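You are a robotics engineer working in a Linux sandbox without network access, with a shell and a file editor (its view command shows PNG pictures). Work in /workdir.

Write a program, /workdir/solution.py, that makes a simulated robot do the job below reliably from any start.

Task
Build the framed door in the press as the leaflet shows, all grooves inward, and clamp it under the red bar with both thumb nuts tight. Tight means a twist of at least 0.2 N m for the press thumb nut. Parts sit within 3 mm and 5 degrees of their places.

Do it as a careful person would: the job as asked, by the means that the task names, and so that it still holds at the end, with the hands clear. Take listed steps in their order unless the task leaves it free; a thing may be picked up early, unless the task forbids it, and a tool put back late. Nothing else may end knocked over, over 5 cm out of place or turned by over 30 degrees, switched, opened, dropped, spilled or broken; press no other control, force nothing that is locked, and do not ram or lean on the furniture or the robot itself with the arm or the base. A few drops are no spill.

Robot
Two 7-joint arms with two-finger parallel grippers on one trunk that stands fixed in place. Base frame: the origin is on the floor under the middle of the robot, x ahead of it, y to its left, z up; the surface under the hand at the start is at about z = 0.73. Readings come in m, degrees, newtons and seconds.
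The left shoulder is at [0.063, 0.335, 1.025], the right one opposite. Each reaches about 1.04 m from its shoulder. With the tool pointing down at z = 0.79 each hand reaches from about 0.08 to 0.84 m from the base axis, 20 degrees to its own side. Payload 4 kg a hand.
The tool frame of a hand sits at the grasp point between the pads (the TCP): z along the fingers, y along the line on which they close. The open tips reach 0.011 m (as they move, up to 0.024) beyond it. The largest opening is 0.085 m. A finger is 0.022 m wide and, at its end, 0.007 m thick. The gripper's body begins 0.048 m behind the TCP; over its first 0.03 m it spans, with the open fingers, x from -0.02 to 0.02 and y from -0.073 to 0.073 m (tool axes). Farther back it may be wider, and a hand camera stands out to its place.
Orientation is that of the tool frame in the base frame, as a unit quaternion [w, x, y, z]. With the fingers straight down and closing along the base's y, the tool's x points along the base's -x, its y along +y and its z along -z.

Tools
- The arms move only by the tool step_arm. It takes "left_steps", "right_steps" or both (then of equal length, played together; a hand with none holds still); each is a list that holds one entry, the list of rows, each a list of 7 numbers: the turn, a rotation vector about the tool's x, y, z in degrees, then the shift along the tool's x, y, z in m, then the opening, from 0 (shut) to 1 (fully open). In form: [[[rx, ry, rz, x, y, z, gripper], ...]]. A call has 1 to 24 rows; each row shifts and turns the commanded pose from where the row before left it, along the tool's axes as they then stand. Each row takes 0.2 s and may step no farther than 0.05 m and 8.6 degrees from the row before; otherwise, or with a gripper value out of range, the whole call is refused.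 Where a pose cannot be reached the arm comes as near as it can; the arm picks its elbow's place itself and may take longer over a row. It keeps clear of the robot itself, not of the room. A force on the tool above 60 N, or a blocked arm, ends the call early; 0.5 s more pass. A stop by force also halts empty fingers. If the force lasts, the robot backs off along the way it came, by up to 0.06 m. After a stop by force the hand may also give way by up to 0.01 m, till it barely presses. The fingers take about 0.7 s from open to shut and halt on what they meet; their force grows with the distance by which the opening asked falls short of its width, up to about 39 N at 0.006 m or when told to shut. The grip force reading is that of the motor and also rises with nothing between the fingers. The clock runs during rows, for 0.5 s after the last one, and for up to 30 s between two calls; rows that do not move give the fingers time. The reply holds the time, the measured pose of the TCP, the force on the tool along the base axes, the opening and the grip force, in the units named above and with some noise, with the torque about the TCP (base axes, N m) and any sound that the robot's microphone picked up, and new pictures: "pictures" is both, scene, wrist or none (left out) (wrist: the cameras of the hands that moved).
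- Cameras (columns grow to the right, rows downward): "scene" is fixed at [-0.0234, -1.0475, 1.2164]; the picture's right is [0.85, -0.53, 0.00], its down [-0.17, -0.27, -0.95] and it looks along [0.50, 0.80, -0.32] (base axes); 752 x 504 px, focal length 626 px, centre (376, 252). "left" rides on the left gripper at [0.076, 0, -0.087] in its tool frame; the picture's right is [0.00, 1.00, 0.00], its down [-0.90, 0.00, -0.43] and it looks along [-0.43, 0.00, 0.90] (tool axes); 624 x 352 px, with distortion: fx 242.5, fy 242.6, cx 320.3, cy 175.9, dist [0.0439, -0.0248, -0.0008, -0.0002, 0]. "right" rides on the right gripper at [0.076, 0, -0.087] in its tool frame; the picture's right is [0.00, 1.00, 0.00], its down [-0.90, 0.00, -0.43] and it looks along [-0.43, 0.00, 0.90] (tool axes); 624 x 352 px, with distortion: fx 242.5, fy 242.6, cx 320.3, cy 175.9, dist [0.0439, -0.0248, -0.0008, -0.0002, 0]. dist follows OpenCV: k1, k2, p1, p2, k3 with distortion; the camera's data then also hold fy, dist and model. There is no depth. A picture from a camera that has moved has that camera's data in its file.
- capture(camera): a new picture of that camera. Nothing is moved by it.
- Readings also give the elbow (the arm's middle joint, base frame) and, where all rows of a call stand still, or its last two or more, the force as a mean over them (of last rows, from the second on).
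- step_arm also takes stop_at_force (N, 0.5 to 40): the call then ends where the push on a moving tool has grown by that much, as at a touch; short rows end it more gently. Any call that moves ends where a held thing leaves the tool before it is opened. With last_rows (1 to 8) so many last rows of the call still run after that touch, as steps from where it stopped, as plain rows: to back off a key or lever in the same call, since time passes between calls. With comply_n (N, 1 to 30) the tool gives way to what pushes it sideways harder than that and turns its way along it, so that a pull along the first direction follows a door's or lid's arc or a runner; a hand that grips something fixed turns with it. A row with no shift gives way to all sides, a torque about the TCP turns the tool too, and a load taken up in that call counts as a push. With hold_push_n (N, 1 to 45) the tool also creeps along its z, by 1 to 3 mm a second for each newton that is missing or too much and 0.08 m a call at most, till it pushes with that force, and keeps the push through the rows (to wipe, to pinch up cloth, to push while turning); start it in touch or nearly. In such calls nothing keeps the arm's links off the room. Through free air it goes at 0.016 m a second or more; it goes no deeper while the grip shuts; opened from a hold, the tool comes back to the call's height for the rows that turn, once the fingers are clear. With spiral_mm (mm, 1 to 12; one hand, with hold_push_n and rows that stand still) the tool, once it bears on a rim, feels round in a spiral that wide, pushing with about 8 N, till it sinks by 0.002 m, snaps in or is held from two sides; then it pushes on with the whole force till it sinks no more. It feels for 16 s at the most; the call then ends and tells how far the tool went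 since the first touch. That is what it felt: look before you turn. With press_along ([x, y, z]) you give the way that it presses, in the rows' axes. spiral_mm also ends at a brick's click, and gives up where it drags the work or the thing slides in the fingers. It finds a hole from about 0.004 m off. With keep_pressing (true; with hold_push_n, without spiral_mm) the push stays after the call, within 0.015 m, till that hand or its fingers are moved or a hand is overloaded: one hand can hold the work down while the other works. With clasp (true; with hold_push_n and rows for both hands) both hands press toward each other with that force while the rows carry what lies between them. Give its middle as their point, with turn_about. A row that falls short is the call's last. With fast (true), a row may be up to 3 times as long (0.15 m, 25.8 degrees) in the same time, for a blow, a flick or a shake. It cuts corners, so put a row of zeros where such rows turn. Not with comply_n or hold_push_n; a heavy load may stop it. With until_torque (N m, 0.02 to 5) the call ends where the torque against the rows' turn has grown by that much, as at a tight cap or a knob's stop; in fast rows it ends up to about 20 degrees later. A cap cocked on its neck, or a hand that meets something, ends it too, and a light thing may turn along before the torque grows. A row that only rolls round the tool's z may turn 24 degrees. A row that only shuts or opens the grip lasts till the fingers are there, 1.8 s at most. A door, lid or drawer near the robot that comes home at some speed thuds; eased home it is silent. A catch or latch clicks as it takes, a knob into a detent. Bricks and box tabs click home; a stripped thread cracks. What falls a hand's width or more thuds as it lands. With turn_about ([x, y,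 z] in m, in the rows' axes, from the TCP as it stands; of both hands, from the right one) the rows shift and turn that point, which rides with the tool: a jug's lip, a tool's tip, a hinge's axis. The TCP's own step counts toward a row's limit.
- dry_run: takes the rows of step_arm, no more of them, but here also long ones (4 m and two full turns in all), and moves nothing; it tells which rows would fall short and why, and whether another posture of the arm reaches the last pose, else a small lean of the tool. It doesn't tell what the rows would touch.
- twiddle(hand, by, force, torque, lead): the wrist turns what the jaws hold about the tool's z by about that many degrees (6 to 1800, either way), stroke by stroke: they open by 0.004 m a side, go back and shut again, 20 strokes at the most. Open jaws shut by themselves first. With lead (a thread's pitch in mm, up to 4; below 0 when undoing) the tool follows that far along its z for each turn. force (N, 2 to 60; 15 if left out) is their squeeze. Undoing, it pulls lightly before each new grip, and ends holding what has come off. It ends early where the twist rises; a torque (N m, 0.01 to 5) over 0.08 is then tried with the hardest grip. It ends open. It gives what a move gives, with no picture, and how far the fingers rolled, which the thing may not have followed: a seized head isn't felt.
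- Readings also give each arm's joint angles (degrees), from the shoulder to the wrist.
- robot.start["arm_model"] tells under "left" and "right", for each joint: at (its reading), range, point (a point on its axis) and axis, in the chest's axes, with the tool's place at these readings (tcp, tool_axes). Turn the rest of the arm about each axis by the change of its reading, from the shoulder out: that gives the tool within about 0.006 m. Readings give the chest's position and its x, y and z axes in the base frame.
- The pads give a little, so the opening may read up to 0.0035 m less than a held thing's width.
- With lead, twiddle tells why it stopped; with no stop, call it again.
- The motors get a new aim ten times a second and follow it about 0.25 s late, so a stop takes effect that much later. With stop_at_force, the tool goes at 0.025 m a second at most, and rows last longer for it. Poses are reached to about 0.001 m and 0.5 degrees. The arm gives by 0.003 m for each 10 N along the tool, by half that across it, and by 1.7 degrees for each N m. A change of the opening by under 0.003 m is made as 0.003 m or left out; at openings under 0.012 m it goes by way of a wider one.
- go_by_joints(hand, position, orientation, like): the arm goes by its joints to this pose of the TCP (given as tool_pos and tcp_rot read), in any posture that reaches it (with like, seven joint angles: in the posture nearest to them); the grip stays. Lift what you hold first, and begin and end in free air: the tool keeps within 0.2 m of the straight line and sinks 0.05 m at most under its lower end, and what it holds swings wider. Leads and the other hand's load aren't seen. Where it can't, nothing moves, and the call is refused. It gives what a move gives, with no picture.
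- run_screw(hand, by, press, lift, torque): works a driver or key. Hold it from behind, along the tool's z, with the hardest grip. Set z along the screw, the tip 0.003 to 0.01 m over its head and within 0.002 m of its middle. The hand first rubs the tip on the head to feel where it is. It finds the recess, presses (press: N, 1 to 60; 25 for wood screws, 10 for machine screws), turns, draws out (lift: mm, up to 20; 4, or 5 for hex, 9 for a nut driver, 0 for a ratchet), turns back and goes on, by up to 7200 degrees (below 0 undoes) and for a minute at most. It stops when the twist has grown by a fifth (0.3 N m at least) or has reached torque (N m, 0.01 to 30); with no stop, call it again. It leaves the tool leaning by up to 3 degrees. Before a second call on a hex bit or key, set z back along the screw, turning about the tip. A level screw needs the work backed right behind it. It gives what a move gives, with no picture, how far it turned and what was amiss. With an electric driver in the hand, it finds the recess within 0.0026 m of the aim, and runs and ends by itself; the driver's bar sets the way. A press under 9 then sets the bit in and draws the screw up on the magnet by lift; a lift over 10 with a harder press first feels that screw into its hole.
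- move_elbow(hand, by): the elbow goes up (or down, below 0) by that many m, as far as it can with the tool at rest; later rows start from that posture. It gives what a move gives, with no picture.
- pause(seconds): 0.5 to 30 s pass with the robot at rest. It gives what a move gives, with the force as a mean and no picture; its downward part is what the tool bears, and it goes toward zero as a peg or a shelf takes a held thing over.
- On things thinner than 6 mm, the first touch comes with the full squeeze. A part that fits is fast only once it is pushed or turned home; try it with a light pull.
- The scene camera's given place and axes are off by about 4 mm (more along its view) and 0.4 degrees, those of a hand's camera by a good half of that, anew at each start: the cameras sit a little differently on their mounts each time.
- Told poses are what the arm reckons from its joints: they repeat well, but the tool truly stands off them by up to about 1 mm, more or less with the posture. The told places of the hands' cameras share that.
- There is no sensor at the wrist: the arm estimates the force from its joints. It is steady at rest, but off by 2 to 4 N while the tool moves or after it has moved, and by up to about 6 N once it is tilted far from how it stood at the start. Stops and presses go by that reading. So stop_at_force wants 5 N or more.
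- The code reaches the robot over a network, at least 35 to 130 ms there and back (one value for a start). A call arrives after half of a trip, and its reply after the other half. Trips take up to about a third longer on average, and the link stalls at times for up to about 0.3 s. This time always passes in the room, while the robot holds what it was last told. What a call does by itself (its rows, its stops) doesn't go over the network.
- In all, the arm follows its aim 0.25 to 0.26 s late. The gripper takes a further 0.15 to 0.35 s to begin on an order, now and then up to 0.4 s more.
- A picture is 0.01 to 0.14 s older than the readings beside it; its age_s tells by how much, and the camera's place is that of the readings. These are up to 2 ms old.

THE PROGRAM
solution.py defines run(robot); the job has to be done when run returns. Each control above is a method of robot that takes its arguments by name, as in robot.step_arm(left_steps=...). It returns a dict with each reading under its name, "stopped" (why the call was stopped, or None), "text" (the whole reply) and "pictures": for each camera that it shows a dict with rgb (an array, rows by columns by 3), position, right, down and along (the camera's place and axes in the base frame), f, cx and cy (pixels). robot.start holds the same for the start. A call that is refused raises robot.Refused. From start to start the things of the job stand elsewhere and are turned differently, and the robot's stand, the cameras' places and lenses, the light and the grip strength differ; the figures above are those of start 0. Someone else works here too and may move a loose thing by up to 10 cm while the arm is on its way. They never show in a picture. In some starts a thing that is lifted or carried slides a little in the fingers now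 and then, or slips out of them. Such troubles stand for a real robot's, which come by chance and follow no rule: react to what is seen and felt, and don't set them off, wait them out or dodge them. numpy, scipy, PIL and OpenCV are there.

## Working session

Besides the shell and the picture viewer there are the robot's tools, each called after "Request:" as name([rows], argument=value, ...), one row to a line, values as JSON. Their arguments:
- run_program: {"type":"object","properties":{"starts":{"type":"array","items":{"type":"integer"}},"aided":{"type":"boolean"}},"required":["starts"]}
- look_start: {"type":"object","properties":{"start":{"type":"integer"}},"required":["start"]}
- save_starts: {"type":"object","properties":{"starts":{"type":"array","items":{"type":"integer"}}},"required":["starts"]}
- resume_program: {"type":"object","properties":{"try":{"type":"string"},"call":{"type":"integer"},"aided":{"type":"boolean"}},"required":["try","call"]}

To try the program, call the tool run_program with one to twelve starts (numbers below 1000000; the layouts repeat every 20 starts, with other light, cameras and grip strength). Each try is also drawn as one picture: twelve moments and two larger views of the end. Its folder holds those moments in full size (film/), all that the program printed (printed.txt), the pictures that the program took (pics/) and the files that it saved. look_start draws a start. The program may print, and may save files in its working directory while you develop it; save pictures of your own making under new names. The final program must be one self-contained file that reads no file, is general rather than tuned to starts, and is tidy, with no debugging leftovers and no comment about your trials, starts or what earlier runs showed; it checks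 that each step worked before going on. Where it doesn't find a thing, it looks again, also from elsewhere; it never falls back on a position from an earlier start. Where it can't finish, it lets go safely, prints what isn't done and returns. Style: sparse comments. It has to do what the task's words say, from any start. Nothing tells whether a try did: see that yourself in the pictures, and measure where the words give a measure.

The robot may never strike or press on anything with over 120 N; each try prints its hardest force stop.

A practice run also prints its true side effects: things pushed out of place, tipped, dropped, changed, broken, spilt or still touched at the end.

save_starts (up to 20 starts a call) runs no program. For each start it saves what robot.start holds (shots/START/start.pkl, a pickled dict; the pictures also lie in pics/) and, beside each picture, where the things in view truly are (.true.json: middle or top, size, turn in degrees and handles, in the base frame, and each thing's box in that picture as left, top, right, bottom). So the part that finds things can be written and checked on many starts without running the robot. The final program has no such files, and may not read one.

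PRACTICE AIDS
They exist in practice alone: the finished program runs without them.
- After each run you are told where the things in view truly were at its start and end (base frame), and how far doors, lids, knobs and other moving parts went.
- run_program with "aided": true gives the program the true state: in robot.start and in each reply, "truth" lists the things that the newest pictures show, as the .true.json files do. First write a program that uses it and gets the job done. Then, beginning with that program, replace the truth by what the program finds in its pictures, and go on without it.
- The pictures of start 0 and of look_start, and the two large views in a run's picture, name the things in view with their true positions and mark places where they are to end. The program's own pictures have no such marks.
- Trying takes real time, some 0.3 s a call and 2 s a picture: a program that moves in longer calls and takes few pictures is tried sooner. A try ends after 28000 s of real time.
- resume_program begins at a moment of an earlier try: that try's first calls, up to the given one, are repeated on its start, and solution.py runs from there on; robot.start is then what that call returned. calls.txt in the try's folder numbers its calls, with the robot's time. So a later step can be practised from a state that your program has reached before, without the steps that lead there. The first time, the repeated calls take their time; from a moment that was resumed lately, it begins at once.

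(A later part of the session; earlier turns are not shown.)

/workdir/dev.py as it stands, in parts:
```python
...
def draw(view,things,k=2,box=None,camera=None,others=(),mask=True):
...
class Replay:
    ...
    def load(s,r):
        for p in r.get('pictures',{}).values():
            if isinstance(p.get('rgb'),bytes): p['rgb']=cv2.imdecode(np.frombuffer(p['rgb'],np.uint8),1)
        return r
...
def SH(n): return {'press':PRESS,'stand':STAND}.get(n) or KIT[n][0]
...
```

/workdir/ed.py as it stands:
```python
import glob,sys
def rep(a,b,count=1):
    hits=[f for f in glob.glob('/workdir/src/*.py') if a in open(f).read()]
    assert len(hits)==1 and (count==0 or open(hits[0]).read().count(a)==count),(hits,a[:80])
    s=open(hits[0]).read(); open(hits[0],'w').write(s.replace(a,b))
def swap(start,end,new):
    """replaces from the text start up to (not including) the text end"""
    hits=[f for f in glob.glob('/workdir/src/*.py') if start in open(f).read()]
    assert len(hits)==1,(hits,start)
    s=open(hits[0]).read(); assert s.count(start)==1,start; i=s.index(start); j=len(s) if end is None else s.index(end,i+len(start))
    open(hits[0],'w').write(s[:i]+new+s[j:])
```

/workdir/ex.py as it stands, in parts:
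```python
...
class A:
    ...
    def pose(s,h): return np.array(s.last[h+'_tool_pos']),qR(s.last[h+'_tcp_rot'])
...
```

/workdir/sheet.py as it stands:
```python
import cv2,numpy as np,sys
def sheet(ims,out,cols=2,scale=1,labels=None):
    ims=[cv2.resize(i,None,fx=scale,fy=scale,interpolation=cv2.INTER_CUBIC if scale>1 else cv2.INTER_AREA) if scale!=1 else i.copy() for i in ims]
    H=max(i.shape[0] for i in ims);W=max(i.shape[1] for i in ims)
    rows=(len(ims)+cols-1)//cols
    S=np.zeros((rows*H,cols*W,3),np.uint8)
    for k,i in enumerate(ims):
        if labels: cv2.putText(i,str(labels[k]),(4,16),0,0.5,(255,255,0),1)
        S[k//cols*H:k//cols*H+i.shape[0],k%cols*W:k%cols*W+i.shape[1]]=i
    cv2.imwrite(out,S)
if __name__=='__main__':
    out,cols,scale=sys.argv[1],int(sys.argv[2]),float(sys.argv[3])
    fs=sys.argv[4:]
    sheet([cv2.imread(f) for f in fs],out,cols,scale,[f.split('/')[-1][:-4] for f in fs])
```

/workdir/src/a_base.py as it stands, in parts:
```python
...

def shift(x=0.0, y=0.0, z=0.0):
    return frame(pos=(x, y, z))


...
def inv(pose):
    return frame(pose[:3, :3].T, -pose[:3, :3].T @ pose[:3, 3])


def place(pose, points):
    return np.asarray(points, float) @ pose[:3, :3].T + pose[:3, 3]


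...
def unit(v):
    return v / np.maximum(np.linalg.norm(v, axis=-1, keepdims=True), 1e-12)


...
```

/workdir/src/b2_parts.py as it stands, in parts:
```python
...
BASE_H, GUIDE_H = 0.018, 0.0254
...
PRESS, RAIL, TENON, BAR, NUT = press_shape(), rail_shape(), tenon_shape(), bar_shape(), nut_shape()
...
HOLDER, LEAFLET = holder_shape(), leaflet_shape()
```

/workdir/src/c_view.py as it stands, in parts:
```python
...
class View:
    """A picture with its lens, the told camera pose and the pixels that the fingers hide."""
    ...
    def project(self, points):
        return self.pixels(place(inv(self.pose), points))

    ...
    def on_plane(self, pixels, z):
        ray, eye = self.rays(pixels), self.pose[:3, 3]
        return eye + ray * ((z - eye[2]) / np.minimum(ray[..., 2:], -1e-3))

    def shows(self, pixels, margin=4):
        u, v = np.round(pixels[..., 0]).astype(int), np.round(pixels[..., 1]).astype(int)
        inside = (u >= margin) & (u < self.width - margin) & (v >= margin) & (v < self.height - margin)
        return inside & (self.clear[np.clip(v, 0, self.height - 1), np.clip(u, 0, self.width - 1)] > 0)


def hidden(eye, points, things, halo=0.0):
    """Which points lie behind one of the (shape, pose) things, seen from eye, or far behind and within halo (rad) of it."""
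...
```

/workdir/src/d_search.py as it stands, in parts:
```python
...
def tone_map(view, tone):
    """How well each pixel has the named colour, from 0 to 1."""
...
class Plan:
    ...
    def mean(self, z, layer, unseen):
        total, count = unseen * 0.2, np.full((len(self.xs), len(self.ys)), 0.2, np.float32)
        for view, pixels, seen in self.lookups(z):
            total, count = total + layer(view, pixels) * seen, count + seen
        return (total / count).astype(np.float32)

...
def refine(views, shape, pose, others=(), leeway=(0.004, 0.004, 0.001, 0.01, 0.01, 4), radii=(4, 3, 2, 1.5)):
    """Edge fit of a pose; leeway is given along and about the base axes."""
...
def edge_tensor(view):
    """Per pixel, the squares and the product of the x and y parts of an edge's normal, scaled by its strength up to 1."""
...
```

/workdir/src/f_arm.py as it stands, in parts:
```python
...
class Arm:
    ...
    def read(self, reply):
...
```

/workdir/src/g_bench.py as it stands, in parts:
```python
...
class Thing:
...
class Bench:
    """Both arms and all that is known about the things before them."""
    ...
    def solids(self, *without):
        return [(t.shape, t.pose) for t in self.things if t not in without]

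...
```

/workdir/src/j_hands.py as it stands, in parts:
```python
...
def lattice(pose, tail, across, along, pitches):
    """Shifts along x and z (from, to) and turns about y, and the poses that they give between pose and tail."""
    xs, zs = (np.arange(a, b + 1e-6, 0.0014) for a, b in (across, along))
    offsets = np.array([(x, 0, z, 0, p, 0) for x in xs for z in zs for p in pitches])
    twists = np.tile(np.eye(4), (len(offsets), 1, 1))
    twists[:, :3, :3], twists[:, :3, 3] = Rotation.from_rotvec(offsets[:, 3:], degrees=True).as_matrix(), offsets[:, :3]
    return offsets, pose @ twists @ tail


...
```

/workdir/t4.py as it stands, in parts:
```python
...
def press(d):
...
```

Request:
run_program(starts=[46,49,53,54,40,43], aided=true)

```text
start 46: the program ran to its end; ended at 673 s after 376 calls; force stops 0; side effects: frame nut0 on the floor; frame nut0 was dropped, not set down; frame bar was dropped, not set down; frame nut1 was dropped, not set down; picture: runs/022_start46/film.png
truly, at the start (base frame, m): door stile middle [0.401, 0.123, 0.752], turned -92.0 degrees; door stile middle [0.391, -0.292, 0.752], turned -94.0 degrees; door rail middle [0.444, 0.364, 0.78], turned -6.0 degrees; door rail middle [0.408, 0.439, 0.78], turned -126.0 degrees; loose tenon middle [0.515, 0.351, 0.755], turned -92.0 degrees; loose tenon middle [0.513, 0.299, 0.755], turned -92.0 degrees; loose tenon middle [0.512, 0.247, 0.755], turned -92.0 degrees; loose tenon middle [0.51, 0.195, 0.755], turned -92.0 degrees; centre panel middle [0.583, -0.425, 0.793], turned -90.0 degrees; clamp bar middle [0.475, -0.095, 0.741], turned -85.0 degrees; press thumb nut middle [0.511, -0.347, 0.739], turned 91.0 degrees; press thumb nut middle [0.697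, -0.365, 0.739], turned 140.0 degrees
truly, at the end (base frame, m): door stile middle [0.409, 0.139, 0.752], turned -108.0 degrees; door stile middle [0.381, -0.291, 0.752], turned -90.0 degrees; door rail middle [0.439, 0.171, 0.752], turned 132.0 degrees; door rail middle [0.493, 0.142, 0.752], turned 21.0 degrees; loose tenon middle [0.514, 0.351, 0.755], turned -91.0 degrees; loose tenon middle [0.455, 0.027, 0.739], turned 86.0 degrees; loose tenon middle [0.459, 0.007, 0.734], turned -61.0 degrees; loose tenon middle [0.511, 0.038, 0.734], turned 32.0 degrees; centre panel middle [0.583, -0.425, 0.793], turned -90.0 degrees; clamp bar middle [0.602, -0.098, 0.763], turned 17.0 degrees; press thumb nut middle [0.631, -0.354, 0.739], turned -168.0 degrees

start 49: the program ran to its end; ended at 777 s after 409 calls; force stops 0; side effects: none; picture: runs/022_start49/film.png
truly, at the start (base frame, m): door stile middle [0.429, 0.019, 0.752], turned -90.0 degrees; door stile middle [0.455, -0.311, 0.752], turned -96.0 degrees; door rail middle [0.643, 0.237, 0.78], turned 37.0 degrees; door rail middle [0.662, 0.095, 0.78], turned -148.0 degrees; loose tenon middle [0.519, 0.273, 0.755], turned -93.0 degrees; loose tenon middle [0.516, 0.221, 0.755], turned -93.0 degrees; loose tenon middle [0.513, 0.169, 0.755], turned -93.0 degrees; loose tenon middle [0.51, 0.117, 0.755], turned -93.0 degrees; centre panel middle [0.612, -0.469, 0.793], turned -95.0 degrees; clamp bar middle [0.516, -0.16, 0.741], turned -88.0 degrees; press thumb nut middle [0.779, -0.544, 0.739], turned 97.0 degrees; press thumb nut middle [0.485, -0.528, 0.739], turned 28.0 degrees; rail holder middle [0.539, 0.194, 0.739], turned -93.0 degrees
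truly, at the end (base frame, m): door stile middle [0.551, -0.073, 0.771], turned 2.0 degrees; door stile middle [0.454, -0.312, 0.752], turned -96.0 degrees; door rail middle [0.517, 0.022, 0.752], turned 82.0 degrees; door rail middle [0.416, 0.048, 0.739], turned -108.0 degrees; loose tenon middle [0.519, 0.273, 0.755], turned -93.0 degrees; loose tenon middle [0.568, -0.001, 0.734], turned 8.0 degrees; loose tenon middle [0.514, 0.165, 0.758], turned -93.0 degrees; loose tenon middle [0.552, -0.301, 0.734], turned -163.0 degrees; centre panel middle [0.612, -0.469, 0.793], turned -95.0 degrees; clamp bar middle [0.52, -0.125, 0.757], turned -171.0 degrees; press thumb nut middle [0.488, 0.06, 0.739], turned -37.0 degrees; press thumb nut middle [0.483, -0.472, 0.739], turned -2.0 degrees

start 53: the program ran to its end; ended at 714 s after 382 calls; force stops 0; side effects: none; picture: runs/022_start53/film.png
truly, at the start (base frame, m): door stile middle [0.423, 0.095, 0.752], turned -90.0 degrees; door stile middle [0.395, -0.24, 0.752], turned -85.0 degrees; door rail middle [0.477, 0.267, 0.78], turned -156.0 degrees; door rail middle [0.431, 0.376, 0.78], turned 158.0 degrees; loose tenon middle [0.547, 0.353, 0.755], turned -103.0 degrees; loose tenon middle [0.536, 0.303, 0.755], turned -103.0 degrees; loose tenon middle [0.525, 0.252, 0.755], turned -103.0 degrees; loose tenon middle [0.513, 0.201, 0.755], turned -103.0 degrees; centre panel middle [0.552, -0.45, 0.793], turned -88.0 degrees; clamp bar middle [0.498, -0.085, 0.741], turned -91.0 degrees; press thumb nut middle [0.476, -0.342, 0.739], turned 3.0 degrees; press thumb nut middle [0.733, -0.386, 0.739], turned -59.0 degrees; rail holder middle [0.554, 0.272, 0.739], turned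 -103.0 degrees; leaflet middle [0.713, 0.301, 0.875], turned -89.0 degrees
truly, at the end (base frame, m): door stile middle [0.473, -0.06, 0.769], turned 168.0 degrees; door stile middle [0.394, -0.241, 0.752], turned -86.0 degrees; door rail middle [0.414, 0.017, 0.739], turned -68.0 degrees; door rail middle [0.511, 0.332, 0.754], turned -131.0 degrees; loose tenon middle [0.55, 0.352, 0.755], turned -103.0 degrees; loose tenon middle [0.427, 0.135, 0.741], turned 135.0 degrees; loose tenon middle [0.452, 0.136, 0.749], turned 148.0 degrees; centre panel middle [0.552, -0.452, 0.793], turned -88.0 degrees; clamp bar middle [0.459, -0.115, 0.745], turned -101.0 degrees; press thumb nut middle [0.533, -0.334, 0.742], turned -124.0 degrees; press thumb nut middle [0.491, 0.133, 0.739], turned -77.0 degrees; panel holder middle [0.552, -0.45, 0.742], turned -88.0 degrees

start 54: the program ran to its end; ended at 720 s after 373 calls; force stops 0; side effects: frame stile0 is still touched; picture: runs/022_start54/film.png
truly, at the start (base frame, m): door stile middle [0.293, 0.06, 0.752], turned -83.0 degrees; door stile middle [0.286, -0.316, 0.752], turned -92.0 degrees; door rail middle [0.512, 0.322, 0.78], turned 46.0 degrees; door rail middle [0.308, 0.31, 0.78], turned 35.0 degrees; loose tenon middle [0.396, 0.313, 0.755], turned -86.0 degrees; loose tenon middle [0.4, 0.261, 0.755], turned -86.0 degrees; loose tenon middle [0.404, 0.21, 0.755], turned -86.0 degrees; loose tenon middle [0.408, 0.158, 0.755], turned -86.0 degrees; centre panel middle [0.538, -0.493, 0.793], turned -82.0 degrees; clamp bar middle [0.387, -0.09, 0.741], turned -88.0 degrees; press thumb nut middle [0.562, -0.112, 0.739], turned 59.0 degrees; press thumb nut middle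 [0.443, -0.392, 0.739], turned 52.0 degrees; leaflet middle [0.626, 0.262, 0.875], turned -91.0 degrees
truly, at the end (base frame, m): door stile middle [0.25, 0.009, 0.745], turned -136.0 degrees; door stile middle [0.286, -0.316, 0.752], turned -92.0 degrees; door rail middle [0.332, 0.082, 0.759], turned -142.0 degrees; door rail middle [0.403, 0.016, 0.751], turned 110.0 degrees; loose tenon middle [0.396, 0.313, 0.755], turned -86.0 degrees; loose tenon middle [0.398, 0.262, 0.755], turned -86.0 degrees; loose tenon middle [0.271, 0.166, 0.734], turned 77.0 degrees; loose tenon middle [0.409, 0.153, 0.757], turned -86.0 degrees; centre panel middle [0.538, -0.493, 0.793], turned -82.0 degrees; clamp bar middle [0.34, -0.117, 0.754], turned -67.0 degrees; press thumb nut middle [0.565, -0.13, 0.743], turned 13.0 degrees; press thumb nut middle [0.426, -0.399, 0.743], turned 117.0 degrees; panel holder middle [0.538, -0.493, 0.742], turned -82.0 degrees

start 40: the program ran to its end; ended at 652 s after 320 calls; force stops 0; side effects: frame stile0 on the floor; picture: runs/022_start40/film.png
truly, at the start (base frame, m): door stile middle [0.296, 0.004, 0.752], turned -94.0 degrees; door stile middle [0.291, -0.407, 0.752], turned -96.0 degrees; door rail middle [0.529, 0.063, 0.78], turned 79.0 degrees; door rail middle [0.365, 0.054, 0.78], turned -78.0 degrees; loose tenon middle [0.414, 0.233, 0.755], turned -90.0 degrees; loose tenon middle [0.414, 0.181, 0.755], turned -90.0 degrees; loose tenon middle [0.414, 0.129, 0.755], turned -90.0 degrees; loose tenon middle [0.414, 0.077, 0.755], turned -90.0 degrees; centre panel middle [0.592, -0.491, 0.793], turned -92.0 degrees; clamp bar middle [0.392, -0.189, 0.741], turned -91.0 degrees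; press thumb nut middle [0.321, -0.192, 0.739], turned -16.0 degrees; press thumb nut middle [0.444, -0.556, 0.739], turned -113.0 degrees
truly, at the end (base frame, m):

start 43: the program ran to its end; ended at 609 s after 329 calls; force stops 0; side effects: none; picture: runs/022_start43/film.png
truly, at the start (base frame, m): door stile middle [0.33, 0.309, 0.752], turned 88.0 degrees; door stile middle [0.273, -0.231, 0.752], turned -90.0 degrees; door rail middle [0.625, 0.026, 0.78], turned 134.0 degrees; door rail middle [0.466, 0.482, 0.78], turned 61.0 degrees; loose tenon middle [0.402, 0.376, 0.755], turned -96.0 degrees; loose tenon middle [0.397, 0.325, 0.755], turned -96.0 degrees; loose tenon middle [0.392, 0.273, 0.755], turned -96.0 degrees; loose tenon middle [0.386, 0.221, 0.755], turned -96.0 degrees; centre panel middle [0.576, -0.312, 0.793], turned -99.0 degrees; clamp bar middle [0.377, -0.073, 0.741], turned -93.0 degrees; press thumb nut middle [0.468, -0.341, 0.739], turned 79.0 degrees; press thumb nut middle [0.486, -0.28, 0.739], turned -67.0 degrees
truly, at the end (base frame, m): door stile middle [0.507, -0.002, 0.757], turned 171.0 degrees; door stile middle [0.273, -0.231, 0.752], turned -90.0 degrees; door rail middle [0.64, 0.03, 0.739], turned 131.0 degrees; door rail middle [0.456, 0.157, 0.785], turned -84.0 degrees; loose tenon middle [0.473, 0.227, 0.743], turned -89.0 degrees; loose tenon middle [0.397, 0.327, 0.757], turned -96.0 degrees; loose tenon middle [0.408, 0.299, 0.752], turned 86.0 degrees; loose tenon middle [0.45, -0.032, 0.767], turned 29.0 degrees; centre panel middle [0.584, -0.313, 0.793], turned -100.0 degrees; clamp bar middle [0.335, -0.04, 0.749], turned -62.0 degrees; press thumb nut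 middle [0.468, -0.274, 0.739], turned 80.0 degrees; press thumb nut middle [0.528, -0.282, 0.739], turned 102.0 degrees; leaflet middle [0.617, 0.344, 0.875], turned -90.0 degrees
```

```bash
cd /workdir && for d in runs/022_*; do echo "-- $d"; grep "DROP\|TROUBLE\|Error" $d/notes.txt | cut -c1-220; done
```

```text
-- runs/022_start40
DROP 0 tenon [ 0.435 -0.028  0.982] [([0.404, 0.021, 0.734], 88.0, 90, [0.73, 0.738])]
DROP 1 lower stile [ 0.443 -0.155  0.846] [([0.373, -0.099, 0.766], 28.0, 96, [0.727, 0.804])]
DROP 2 nut [ 0.36  -0.145  0.869] []
TROUBLE 3 rail the fingers met something at the rail
TROUBLE 4 rail the fingers met something at the rail
DROP 5 bar [ 0.408 -0.188  1.019] []
DROP 6 tenon [ 0.444 -0.073  0.965] []
DROP 7 nut [ 0.465 -0.449  0.92 ] []
DROP 8 tenon [ 0.396 -0.053  0.915] []
-- runs/022_start43
DROP 0 nut [ 0.447 -0.267  0.966] [([0.528, -0.282, 0.739], 102.0, 0, [0.73, 0.748])]
DROP 1 rail [ 0.544 -0.08   0.854] [([0.64, 0.03, 0.739], 131.0, 90, [0.73, 0.748])]
DROP 2 tenon [ 0.455 -0.051  0.938] [([0.45, -0.032, 0.767], 29.0, 0, [0.748, 0.786])]
TROUBLE 3 nut the nut has moved
DROP 4 tenon [0.401 0.223 0.994] [([0.408, 0.299, 0.752], 86.0, 90, [0.748, 0.756])]
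DROP 5 bar [ 0.359 -0.021  0.861] [([0.335, -0.04, 0.749], -62.0, 6, [0.728, 0.771])]
DROP 6 lower stile [ 0.518 -0.033  0.871] [([0.507, -0.002, 0.757], 171.0, 90, [0.748, 0.766])]
DROP 7 rail [0.423 0.139 0.943] [([0.456, 0.157, 0.785], -83.0, 58, [0.738, 0.832])]
DROP 8 tenon [0.45  0.191 1.017] [([0.473, 0.227, 0.743], -89.0, 122, [0.729, 0.756])]
-- runs/022_start46
DROP 0 tenon [0.487 0.082 0.84 ] [([0.511, 0.038, 0.734], 32.0, 90, [0.73, 0.738])]
DROP 1 lower stile [0.407 0.154 0.824] [([0.409, 0.139, 0.752], -108.0, 0, [0.73, 0.775])]
DROP 2 nut [0.582 0.098 1.048] [([-0.834, 1.811, 0.013], 103.0, 90, [-0.003, 0.029]), ([-1.01, 2.576, 0.013], 103.0, 90, [-0.002, 0.028]), ([-1.016, 2.603, 0.013], 103.0, 90, [-0.005, 0.031]), ([-1.144, 3.161, 0.013], 10
DROP 3 bar [ 0.593 -0.112  1.026] [([0.602, -0.098, 0.763], 17.0, 90, [0.748, 0.778])]
DROP 4 tenon [0.492 0.016 0.872] [([0.459, 0.007, 0.734], -60.0, 90, [0.73, 0.738])]
DROP 5 tenon [ 0.552 -0.026  0.955] [([0.455, 0.027, 0.739], 86.0, 81, [0.73, 0.749])]
DROP 6 rail [0.491 0.161 0.979] [([0.451, 0.156, 0.752], -116.0, 90, [0.73, 0.775])]
DROP 7 nut [ 0.582 -0.257  1.159] [([0.631, -0.354, 0.739], -168.0, 180, [0.73, 0.748])]
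DROP 8 rail [0.559 0.036 0.914] [([0.439, 0.171, 0.752], 132.0, 90, [0.73, 0.775]), ([0.493, 0.142, 0.752], 21.0, 87, [0.73, 0.773])]
-- runs/022_start49
DROP 0 tenon [ 0.633 -0.003  1.025] [([0.552, -0.301, 0.734], -163.0, 90, [0.73, 0.738])]
DROP 1 bar [ 0.556 -0.143  0.935] []
DROP 2 tenon [0.532 0.102 0.854] []
DROP 3 lower stile [ 0.624 -0.114  0.836] [([0.551, -0.073, 0.771], 2.0, 88, [0.73, 0.812])]
DROP 4 nut [ 0.504 -0.5    0.804] [([0.483, -0.472, 0.739], -2.0, 180, [0.73, 0.748])]
DROP 5 rail [ 0.459 -0.002  0.898] [([0.517, 0.022, 0.752], -82.0, 90, [0.73, 0.775])]
DROP 6 rail [0.495 0.049 0.883] [([0.416, 0.048, 0.739], -108.0, 90, [0.73, 0.748])]
DROP 7 tenon [ 0.586 -0.086  0.93 ] [([0.568, -0.001, 0.734], 8.0, 90, [0.73, 0.738]), ([0.514, 0.165, 0.758], -93.0, 20, [0.737, 0.78])]
DROP 8 nut [0.441 0.12  0.925] [([0.488, 0.06, 0.739], -37.0, 180, [0.73, 0.748])]
-- runs/022_start53
DROP 0 tenon [0.509 0.32  0.819] [([0.486, 0.358, 0.734], -168.0, 90, [0.73, 0.738])]
DROP 1 bar [ 0.496 -0.112  0.856] [([0.459, -0.115, 0.745], -101.0, 90, [0.73, 0.76])]
DROP 2 nut [0.492 0.131 0.99 ] [([0.491, 0.133, 0.739], -77.0, 0, [0.73, 0.748])]
DROP 3 lower stile [ 0.504 -0.042  0.853] [([0.473, -0.06, 0.769], 168.0, 90, [0.76, 0.778])]
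DROP 4 rail [0.512 0.054 0.938] [([0.414, 0.017, 0.739], -68.0, 90, [0.73, 0.748])]
DROP 5 tenon [0.468 0.063 0.841] [([0.427, 0.135, 0.741], 135.0, 90, [0.73, 0.752])]
DROP 6 rail [0.432 0.376 1.031] [([0.511, 0.332, 0.754], -131.0, 75, [0.73, 0.779])]
DROP 7 nut [ 0.517 -0.31   0.97 ] [([0.533, -0.334, 0.742], -124.0, 53, [0.722, 0.762])]
DROP 8 tenon [0.506 0.058 0.887] [([0.502, 0.332, 0.734], 153.0, 90, [0.73, 0.738]), ([0.452, 0.136, 0.749], 148.0, 180, [0.73, 0.768])]
-- runs/022_start54
DROP 0 rail [ 0.432 -0.091  0.909] [([0.398, 0.018, 0.802], 66.0, 0, [0.752, 0.852])]
DROP 1 tenon [0.407 0.156 0.942] [([0.409, 0.153, 0.757], -86.0, 55, [0.737, 0.777])]
DROP 2 lower stile [ 0.288 -0.061  0.896] [([0.251, 0.0, 0.755], -140.0, 92, [0.74, 0.771]), ([0.25, 0.0, 0.755], -140.0, 91, [0.74, 0.771]), ([0.25, 0.001, 0.755], -139.0, 91, [0.74, 0.771])]
DROP 3 tenon [0.404 0.21  0.941] [([0.271, 0.166, 0.734], 77.0, 90, [0.73, 0.738])]
DROP 4 nut [ 0.562 -0.113  0.809] [([0.565, -0.13, 0.743], 13.0, 90, [0.725, 0.761])]
DROP 5 nut [ 0.449 -0.393  0.804] [([0.426, -0.399, 0.743], 117.0, 90, [0.726, 0.76])]
DROP 6 bar [ 0.365 -0.117  0.848] [([0.339, -0.113, 0.754], -66.0, 5, [0.73, 0.779]), ([0.339, -0.114, 0.754], -66.0, 5, [0.73, 0.779]), ([0.34, -0.114, 0.754], -66.0, 5, [0.73, 0.779])]
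DROP 7 rail [0.372 0.006 0.947] [([0.325, 0.084, 0.759], -142.0, 88, [0.748, 0.77]), ([0.403, 0.016, 0.751], 110.0, 77, [0.73, 0.772]), ([0.326, 0.083, 0.759], -142.0, 88, [0.748, 0.77]), ([0.327, 0.083, 0.759], -142.0, 
DROP 8 tenon [0.423 0.124 0.953] [([0.398, 0.262, 0.755], -86.0, 12, [0.736, 0.775])]
```

```bash
cd /workdir && cat >> dev.py <<'EOF'
def loadviews(V):
    out=[]
    for png,clear,d in V:
        v=View.__new__(View); v.__dict__.update(d); v.rgb=cv2.imdecode(np.frombuffer(png,np.uint8),1).astype(np.float32); v.tones={}; v.screens=[]; v.clear=cv2.imdecode(np.frombuffer(clear,np.uint8),0); out.append(v)
    return out
def drop(start,k,run=22):
    V,T,name,where,new,tr=pickle.load(open(f'runs/{run:03d}_start{start}/drop_{k}.pkl','rb'))
    b=Bench.__new__(Bench); b.things=[]
    for n,p,f in T:
        t=Thing(n.replace('fallen ',''),SH(n.replace('fallen ','')),p); t.fixed=f; t.fallen='fallen' in n; b.things.append(t)
    b.press=b.things[0]; b.z=b.press.pose[2,3]-BASE_H
    return b,loadviews(V),name,where,new,tr
EOF
cat > t30.py <<'EOF'
exec(open('dev.py').read())
b,views,name,where,new,tr=drop(int(sys.argv[1]),int(sys.argv[2]))
sheet([draw(v,[],1,mask=False) for v in views],'v/a.png',3,1)
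EOF
python t30.py 43 8
```

```text
(no output)
```

View /workdir/v/a.png

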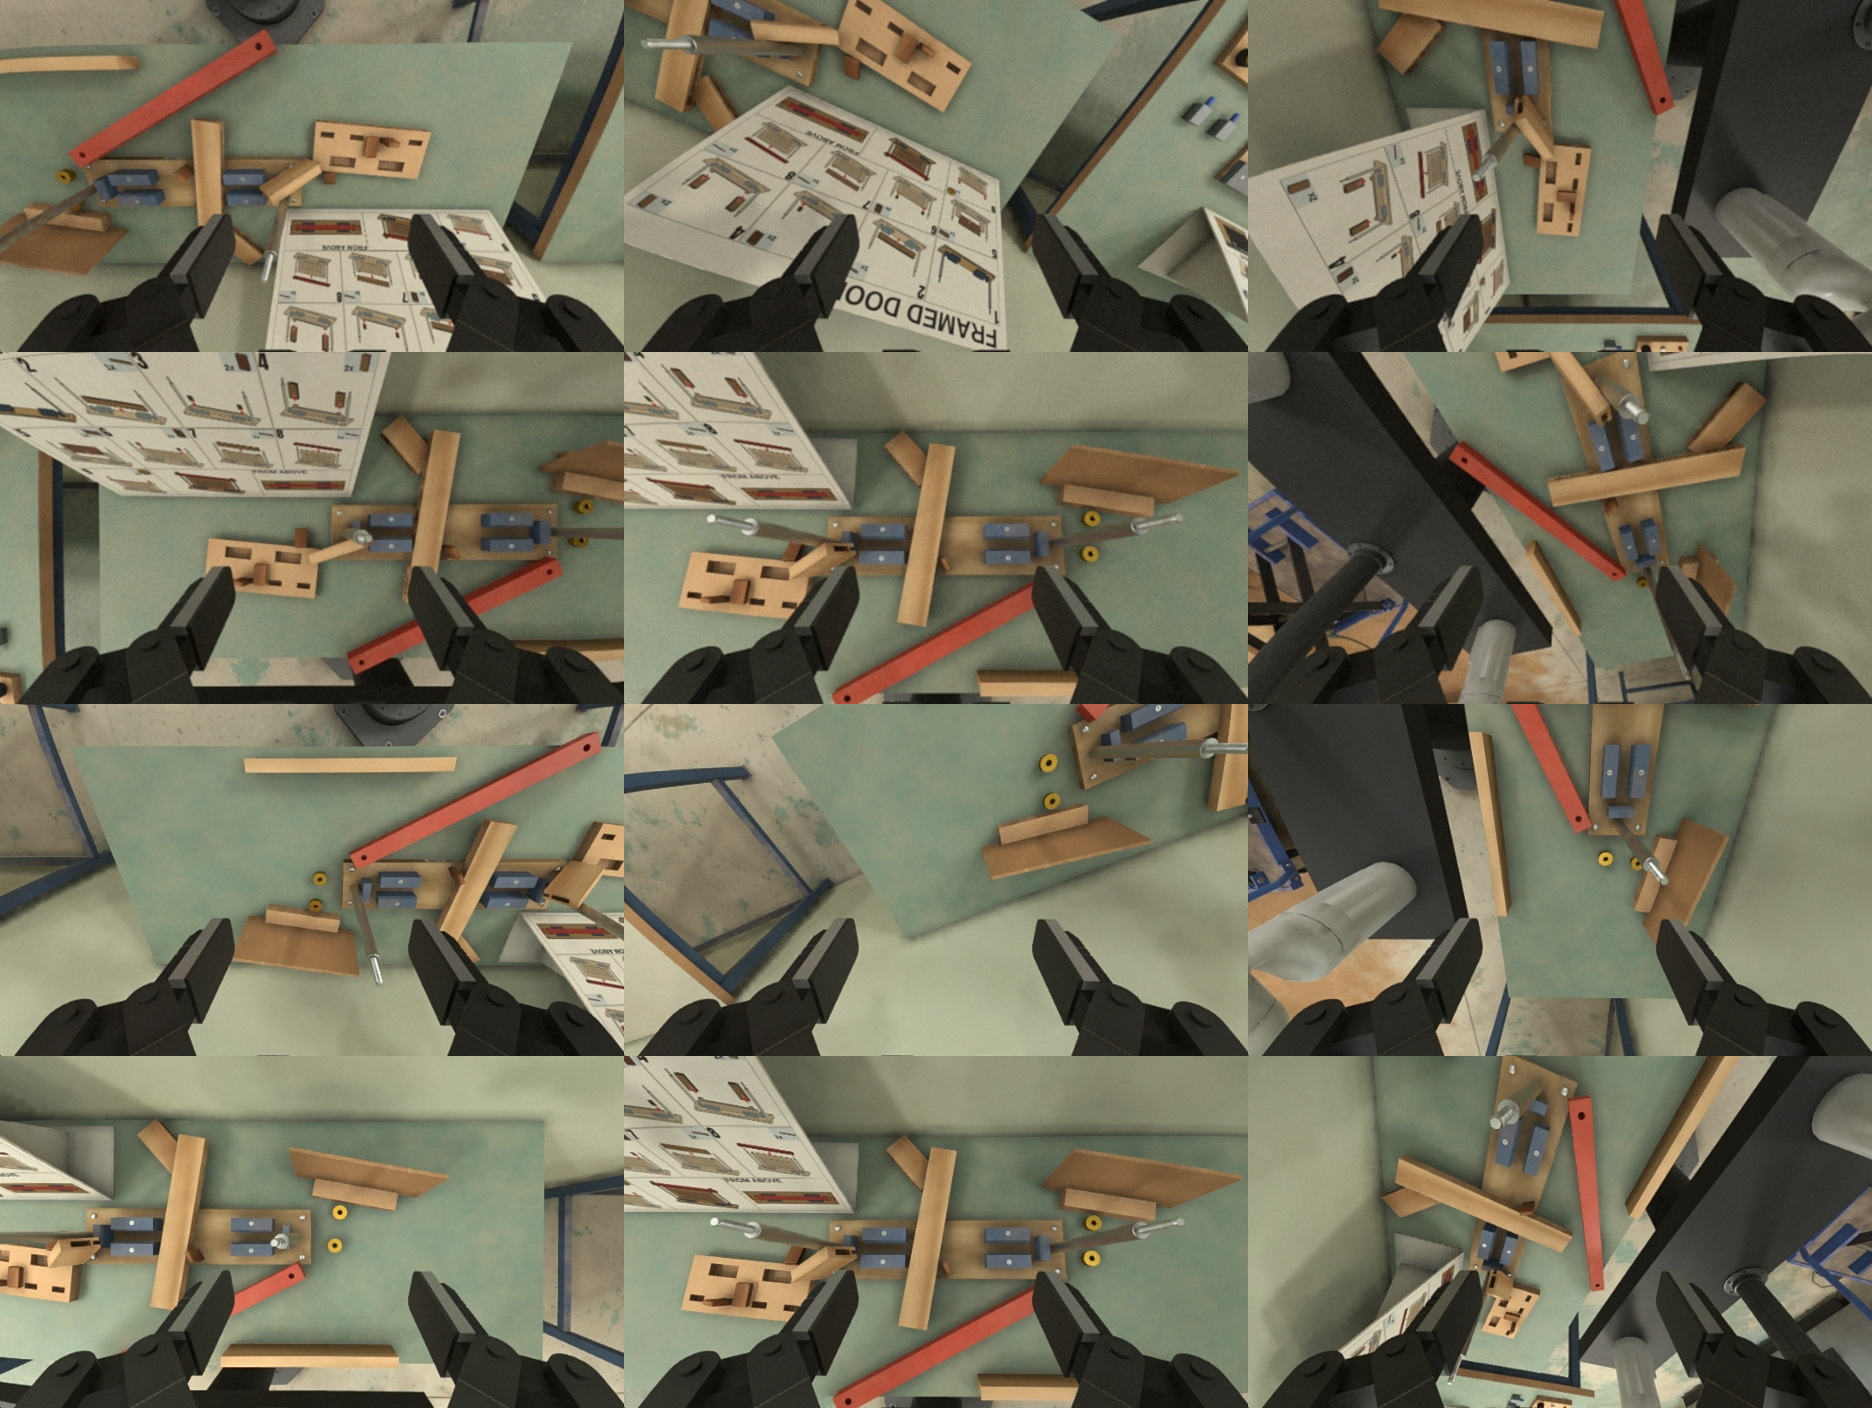

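```bash
cd /workdir
cat > src/d_stray.py <<'EOF'


def stray_map(view, tone, things, floor):
    """Per pixel, what speaks for (above 0) or against a part of this colour that is none of the (shape, pose) things."""
    grid = np.stack(np.meshgrid(np.arange(0, view.width, 2), np.arange(0, view.height, 2)), -1)
    ground = view.on_plane(grid, floor).reshape(-1, 3)
    alike = [shape.tone == tone or shape is LEAFLET or (shape is PRESS and tone == "wood") for shape, _ in things]
    same, other = (hidden(view.pose[:3, 3], ground, [t for t, a in zip(things, alike) if a == kind]) for kind in (True, False))
    same, other = (cv2.dilate(cv2.resize(np.float32(m).reshape(grid.shape[:2]), view.clear.shape[::-1]), None) for m in (same, other))
    match = tone_map(view, tone)
    return match * (1 - same) * (1 - 0.4 * other) - (1 - match) * (1.5 - 1.2 * np.maximum(same, other))


def sampled(view, image, points):
    """The image's values where the view shows the points (0 elsewhere), and where it does."""
    pixels = view.project(points)
    shown = view.shows(pixels)
    u, v = np.moveaxis(np.round(pixels).astype(int) * shown[..., None], -1, 0)
    return (image[v, u].T * shown.T).T, shown


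def placed(poses, points):
    return points @ poses[:, :3, :3].transpose(0, 2, 1) + poses[:, None, :3, 3]


def outline_scores(views, rows, poses):
    """For any poses: how well the edge samples that face the cameras meet edges in the pictures."""
    points, ahead = placed(poses, rows[:, :3]), placed(poses, rows[:, :3] + 1e-3 * rows[:, 3:6])
    normals = [placed(poses, rows[:, i:i + 3]) - poses[:, None, :3, 3] for i in (6, 9)]
    total, count = 0, 2 * len(rows)
    for view in views:
        toward = view.pose[:3, 3] - points
        tensor, shown = sampled(view, edge_tensor(view), points)
        shown &= np.maximum(*((toward * n).sum(-1) for n in normals)) > 0
        ny, nx = np.moveaxis(unit(view.project(ahead) - view.project(points)), -1, 0)
        meet = tensor[..., 0] * (nx * nx - 0.3) - tensor[..., 1] * nx * ny + tensor[..., 2] * (ny * ny - 0.3)
        total, count = total + (meet * shown).sum(1), count + shown.sum(1)
    return total / count


def climb(poses, score, size, steps, rng):
    """Nudges each pose at random by about each of steps (m), keeps what scores better, and returns the poses, best first."""
    scale = np.r_[1, 1, 1, 2 / np.hypot(np.roll(size, 1), np.roll(size, 2))]
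    best = score(poses)
    for step in steps:
        nudges = rng.normal(size=(len(poses), 6)) * scale * step * (rng.uniform(size=(len(poses), 6)) < 0.5)
        tried = poses @ frames(Rotation.from_rotvec(nudges[:, 3:]), nudges[:, :3])
        scores = score(tried)
        poses, best = np.where((scores > best)[:, None, None], tried, poses), np.maximum(scores, best)
    return poses[np.argsort(-best)]


def strays(views, shape, things, lo, hi, seed=0):
    """Likeliest poses of a part that lies anyhow in the box lo..hi and is none of the (shape, pose) things."""
    rng, size = np.random.default_rng(seed), shape.hi - shape.lo
    maps = [stray_map(view, shape.tone, things, lo[2]) for view in views]
    body = np.array(list(itertools.product(*(np.linspace(-0.36, 0.36, int(2.2 + s / 0.03)) * s for s in size))))
    rows = shape.rows[np.abs(shape.rows[:, 6:9] - shape.rows[:, 9:12]).sum(1) > 0.1]
    rows = rows[rng.permutation(len(rows))[:70]]

    def colour(points):
        values, shown = zip(*(sampled(view, image, points) for view, image in zip(views, maps)))
        return np.sum(values, 0) / (np.sum(shown, 0) + 2) - 200 * np.maximum(lo[2] + 0.001 - points[..., 2], 0)

    def filled(poses):
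        return colour(placed(poses, body)).mean(1)

    grid = np.stack(np.meshgrid(*(np.arange(a + 0.004, b, 0.007) for a, b in zip(lo, hi))), -1).reshape(-1, 3)
    weight = np.maximum(colour(grid), 1e-4) ** 2
    seeds = grid[rng.choice(len(grid), 1500, p=weight / weight.sum())]
    poses = frames(Rotation.random(len(seeds), rng), seeds)
    poses = climb(poses, filled, size, np.geomspace(size.max() / 5, 0.003, 50), rng)
    views = [view for view in views if view.shows(view.project(poses[:400, :3, 3])).any()]
    maps = [stray_map(view, shape.tone, things, lo[2]) for view in views]
    for count, step in ((400, 0.004), (100, 0.002)):
        poses = climb(poses[:count], lambda p: filled(p) + OUTLINE * outline_scores(views, rows, p), size, np.geomspace(step, step / 3, 50), rng)
    kept = []
    for pose in poses:
        if all(np.abs(np.abs(place(inv(other) @ pose, body)) - np.abs(body)).max() > 0.004 for other in kept):
            kept.append(pose)
    return kept[:6]


OUTLINE = 3.0
EOF
cat > e1.py <<'EOF'
from ed import *
rep('''def shift(x=0.0''','''def frames(rotations, positions):
    poses = np.tile(np.eye(4), (len(positions), 1, 1))
    poses[:, :3, :3], poses[:, :3, 3] = rotations.as_matrix(), positions
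    return poses


def shift(x=0.0''')
rep('''    twists = np.tile(np.eye(4), (len(offsets), 1, 1))
    twists[:, :3, :3], twists[:, :3, 3] = Rotation.from_rotvec(offsets[:, 3:], degrees=True).as_matrix(), offsets[:, :3]
    return offsets, pose @ twists @ tail''','''    return offsets, pose @ frames(Rotation.from_rotvec(offsets[:, 3:], degrees=True), offsets[:, :3]) @ tail''')
EOF
python e1.py
cat > t31.py <<'EOF'
exec(open('dev.py').read())
b,views,name,where,new,tr=drop(int(sys.argv[1]),int(sys.argv[2]))
t=time.time(); shape=SH(name); x,y=b.press.pose[:2,3]
ims=[]
for v in views:
    m=stray_map(v,shape.tone,b.solids(),b.z); im=np.clip(v.rgb*.5,0,255)[...,::-1].copy(); im[...,2]+=120*np.clip(m,0,1); im[...,0]+=80*np.clip(-m,0,2); ims.append(np.clip(im,0,255).astype(np.uint8))
print(time.time()-t); sheet(ims[::2],'v/a.png',3,1)
P=strays(views,shape,b.solids(),(x-.24,y-.72,b.z),(x+.222,y+.72,b.z+.22)); print(time.time()-t,[(t['centre'],t['yaw'],t['tilt']) for t in new])
for p in P:
    q,f=refine(views,shape,p,b.solids(),(.003,.003,.003,5,5,5))
    print(p[:3,3],q[:3,3],q[2,:3],round(f.share,2),f.seen.sum())
print(time.time()-t)
EOF
python t31.py 53 0; python t31.py 43 1
```

```text
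2.8726260662078857
14.38193655014038 [([0.486, 0.358, 0.734], -168.0, 90)]
[ 0.5495 -0.3982  0.7609] [ 0.5506 -0.4029  0.751 ] [0.8891 0.1128 0.4436] 0.73 119
[ 0.5493 -0.3936  0.7596] [ 0.5508 -0.396   0.7459] [-0.8812  0.1653 -0.4428] 0.69 70
[ 0.5493 -0.3941  0.768 ] [ 0.549  -0.3984  0.7627] [-0.2799  0.1095  0.9538] 0.67 173
[ 0.5502 -0.3951  0.7605] [ 0.549  -0.395   0.7599] [-0.4051 -0.1032  0.9084] 0.68 165
[ 0.5495 -0.3907  0.7662] [ 0.5483 -0.3916  0.763 ] [-0.6806 -0.0831  0.7279] 0.64 180
[ 0.5492 -0.3887  0.7627] [ 0.5499 -0.3935  0.7553] [ 0.3488 -0.1119  0.9305] 0.66 152
14.836806297302246
2.8767523765563965
13.703114986419678 [([0.64, 0.03, 0.739], 131.0, 90)]
[0.6401 0.0299 0.738 ] [0.6397 0.0303 0.7393] [-0.0289  0.9994 -0.0201] 0.76 1799
[0.638  0.0296 0.7411] [0.6395 0.0302 0.7392] [0.0323 0.9995 0.0009] 0.8 1665
[0.6386 0.0302 0.7401] [0.6397 0.0303 0.7393] [-0.0283  0.9994 -0.0193] 0.76 1807
[0.637  0.0299 0.7435] [0.6397 0.0303 0.7393] [-0.0271  0.9994 -0.0215] 0.76 1807
[0.6394 0.0297 0.7422] [0.6395 0.0302 0.7392] [0.0335 0.9994 0.0009] 0.8 1665
[0.6392 0.0305 0.7416] [0.6396 0.0303 0.7393] [ 0.0356 -0.9992 -0.0192] 0.8 1668
15.020203828811646
```

View /workdir/v/a.png

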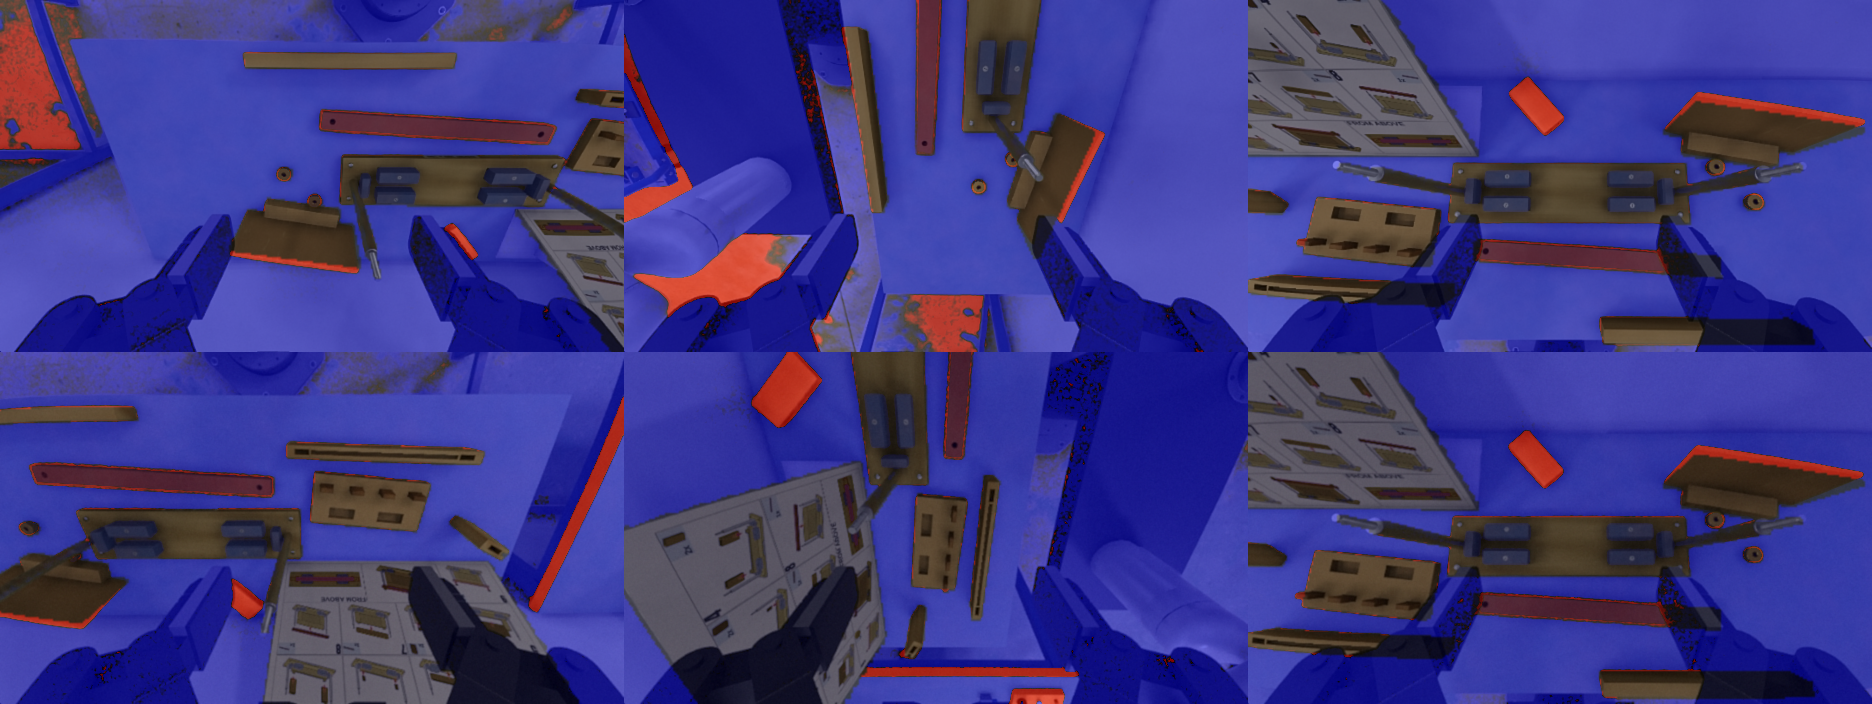

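```bash
cd /workdir && python t31.py 53 0 >/dev/null
```

```text
(no output)
```

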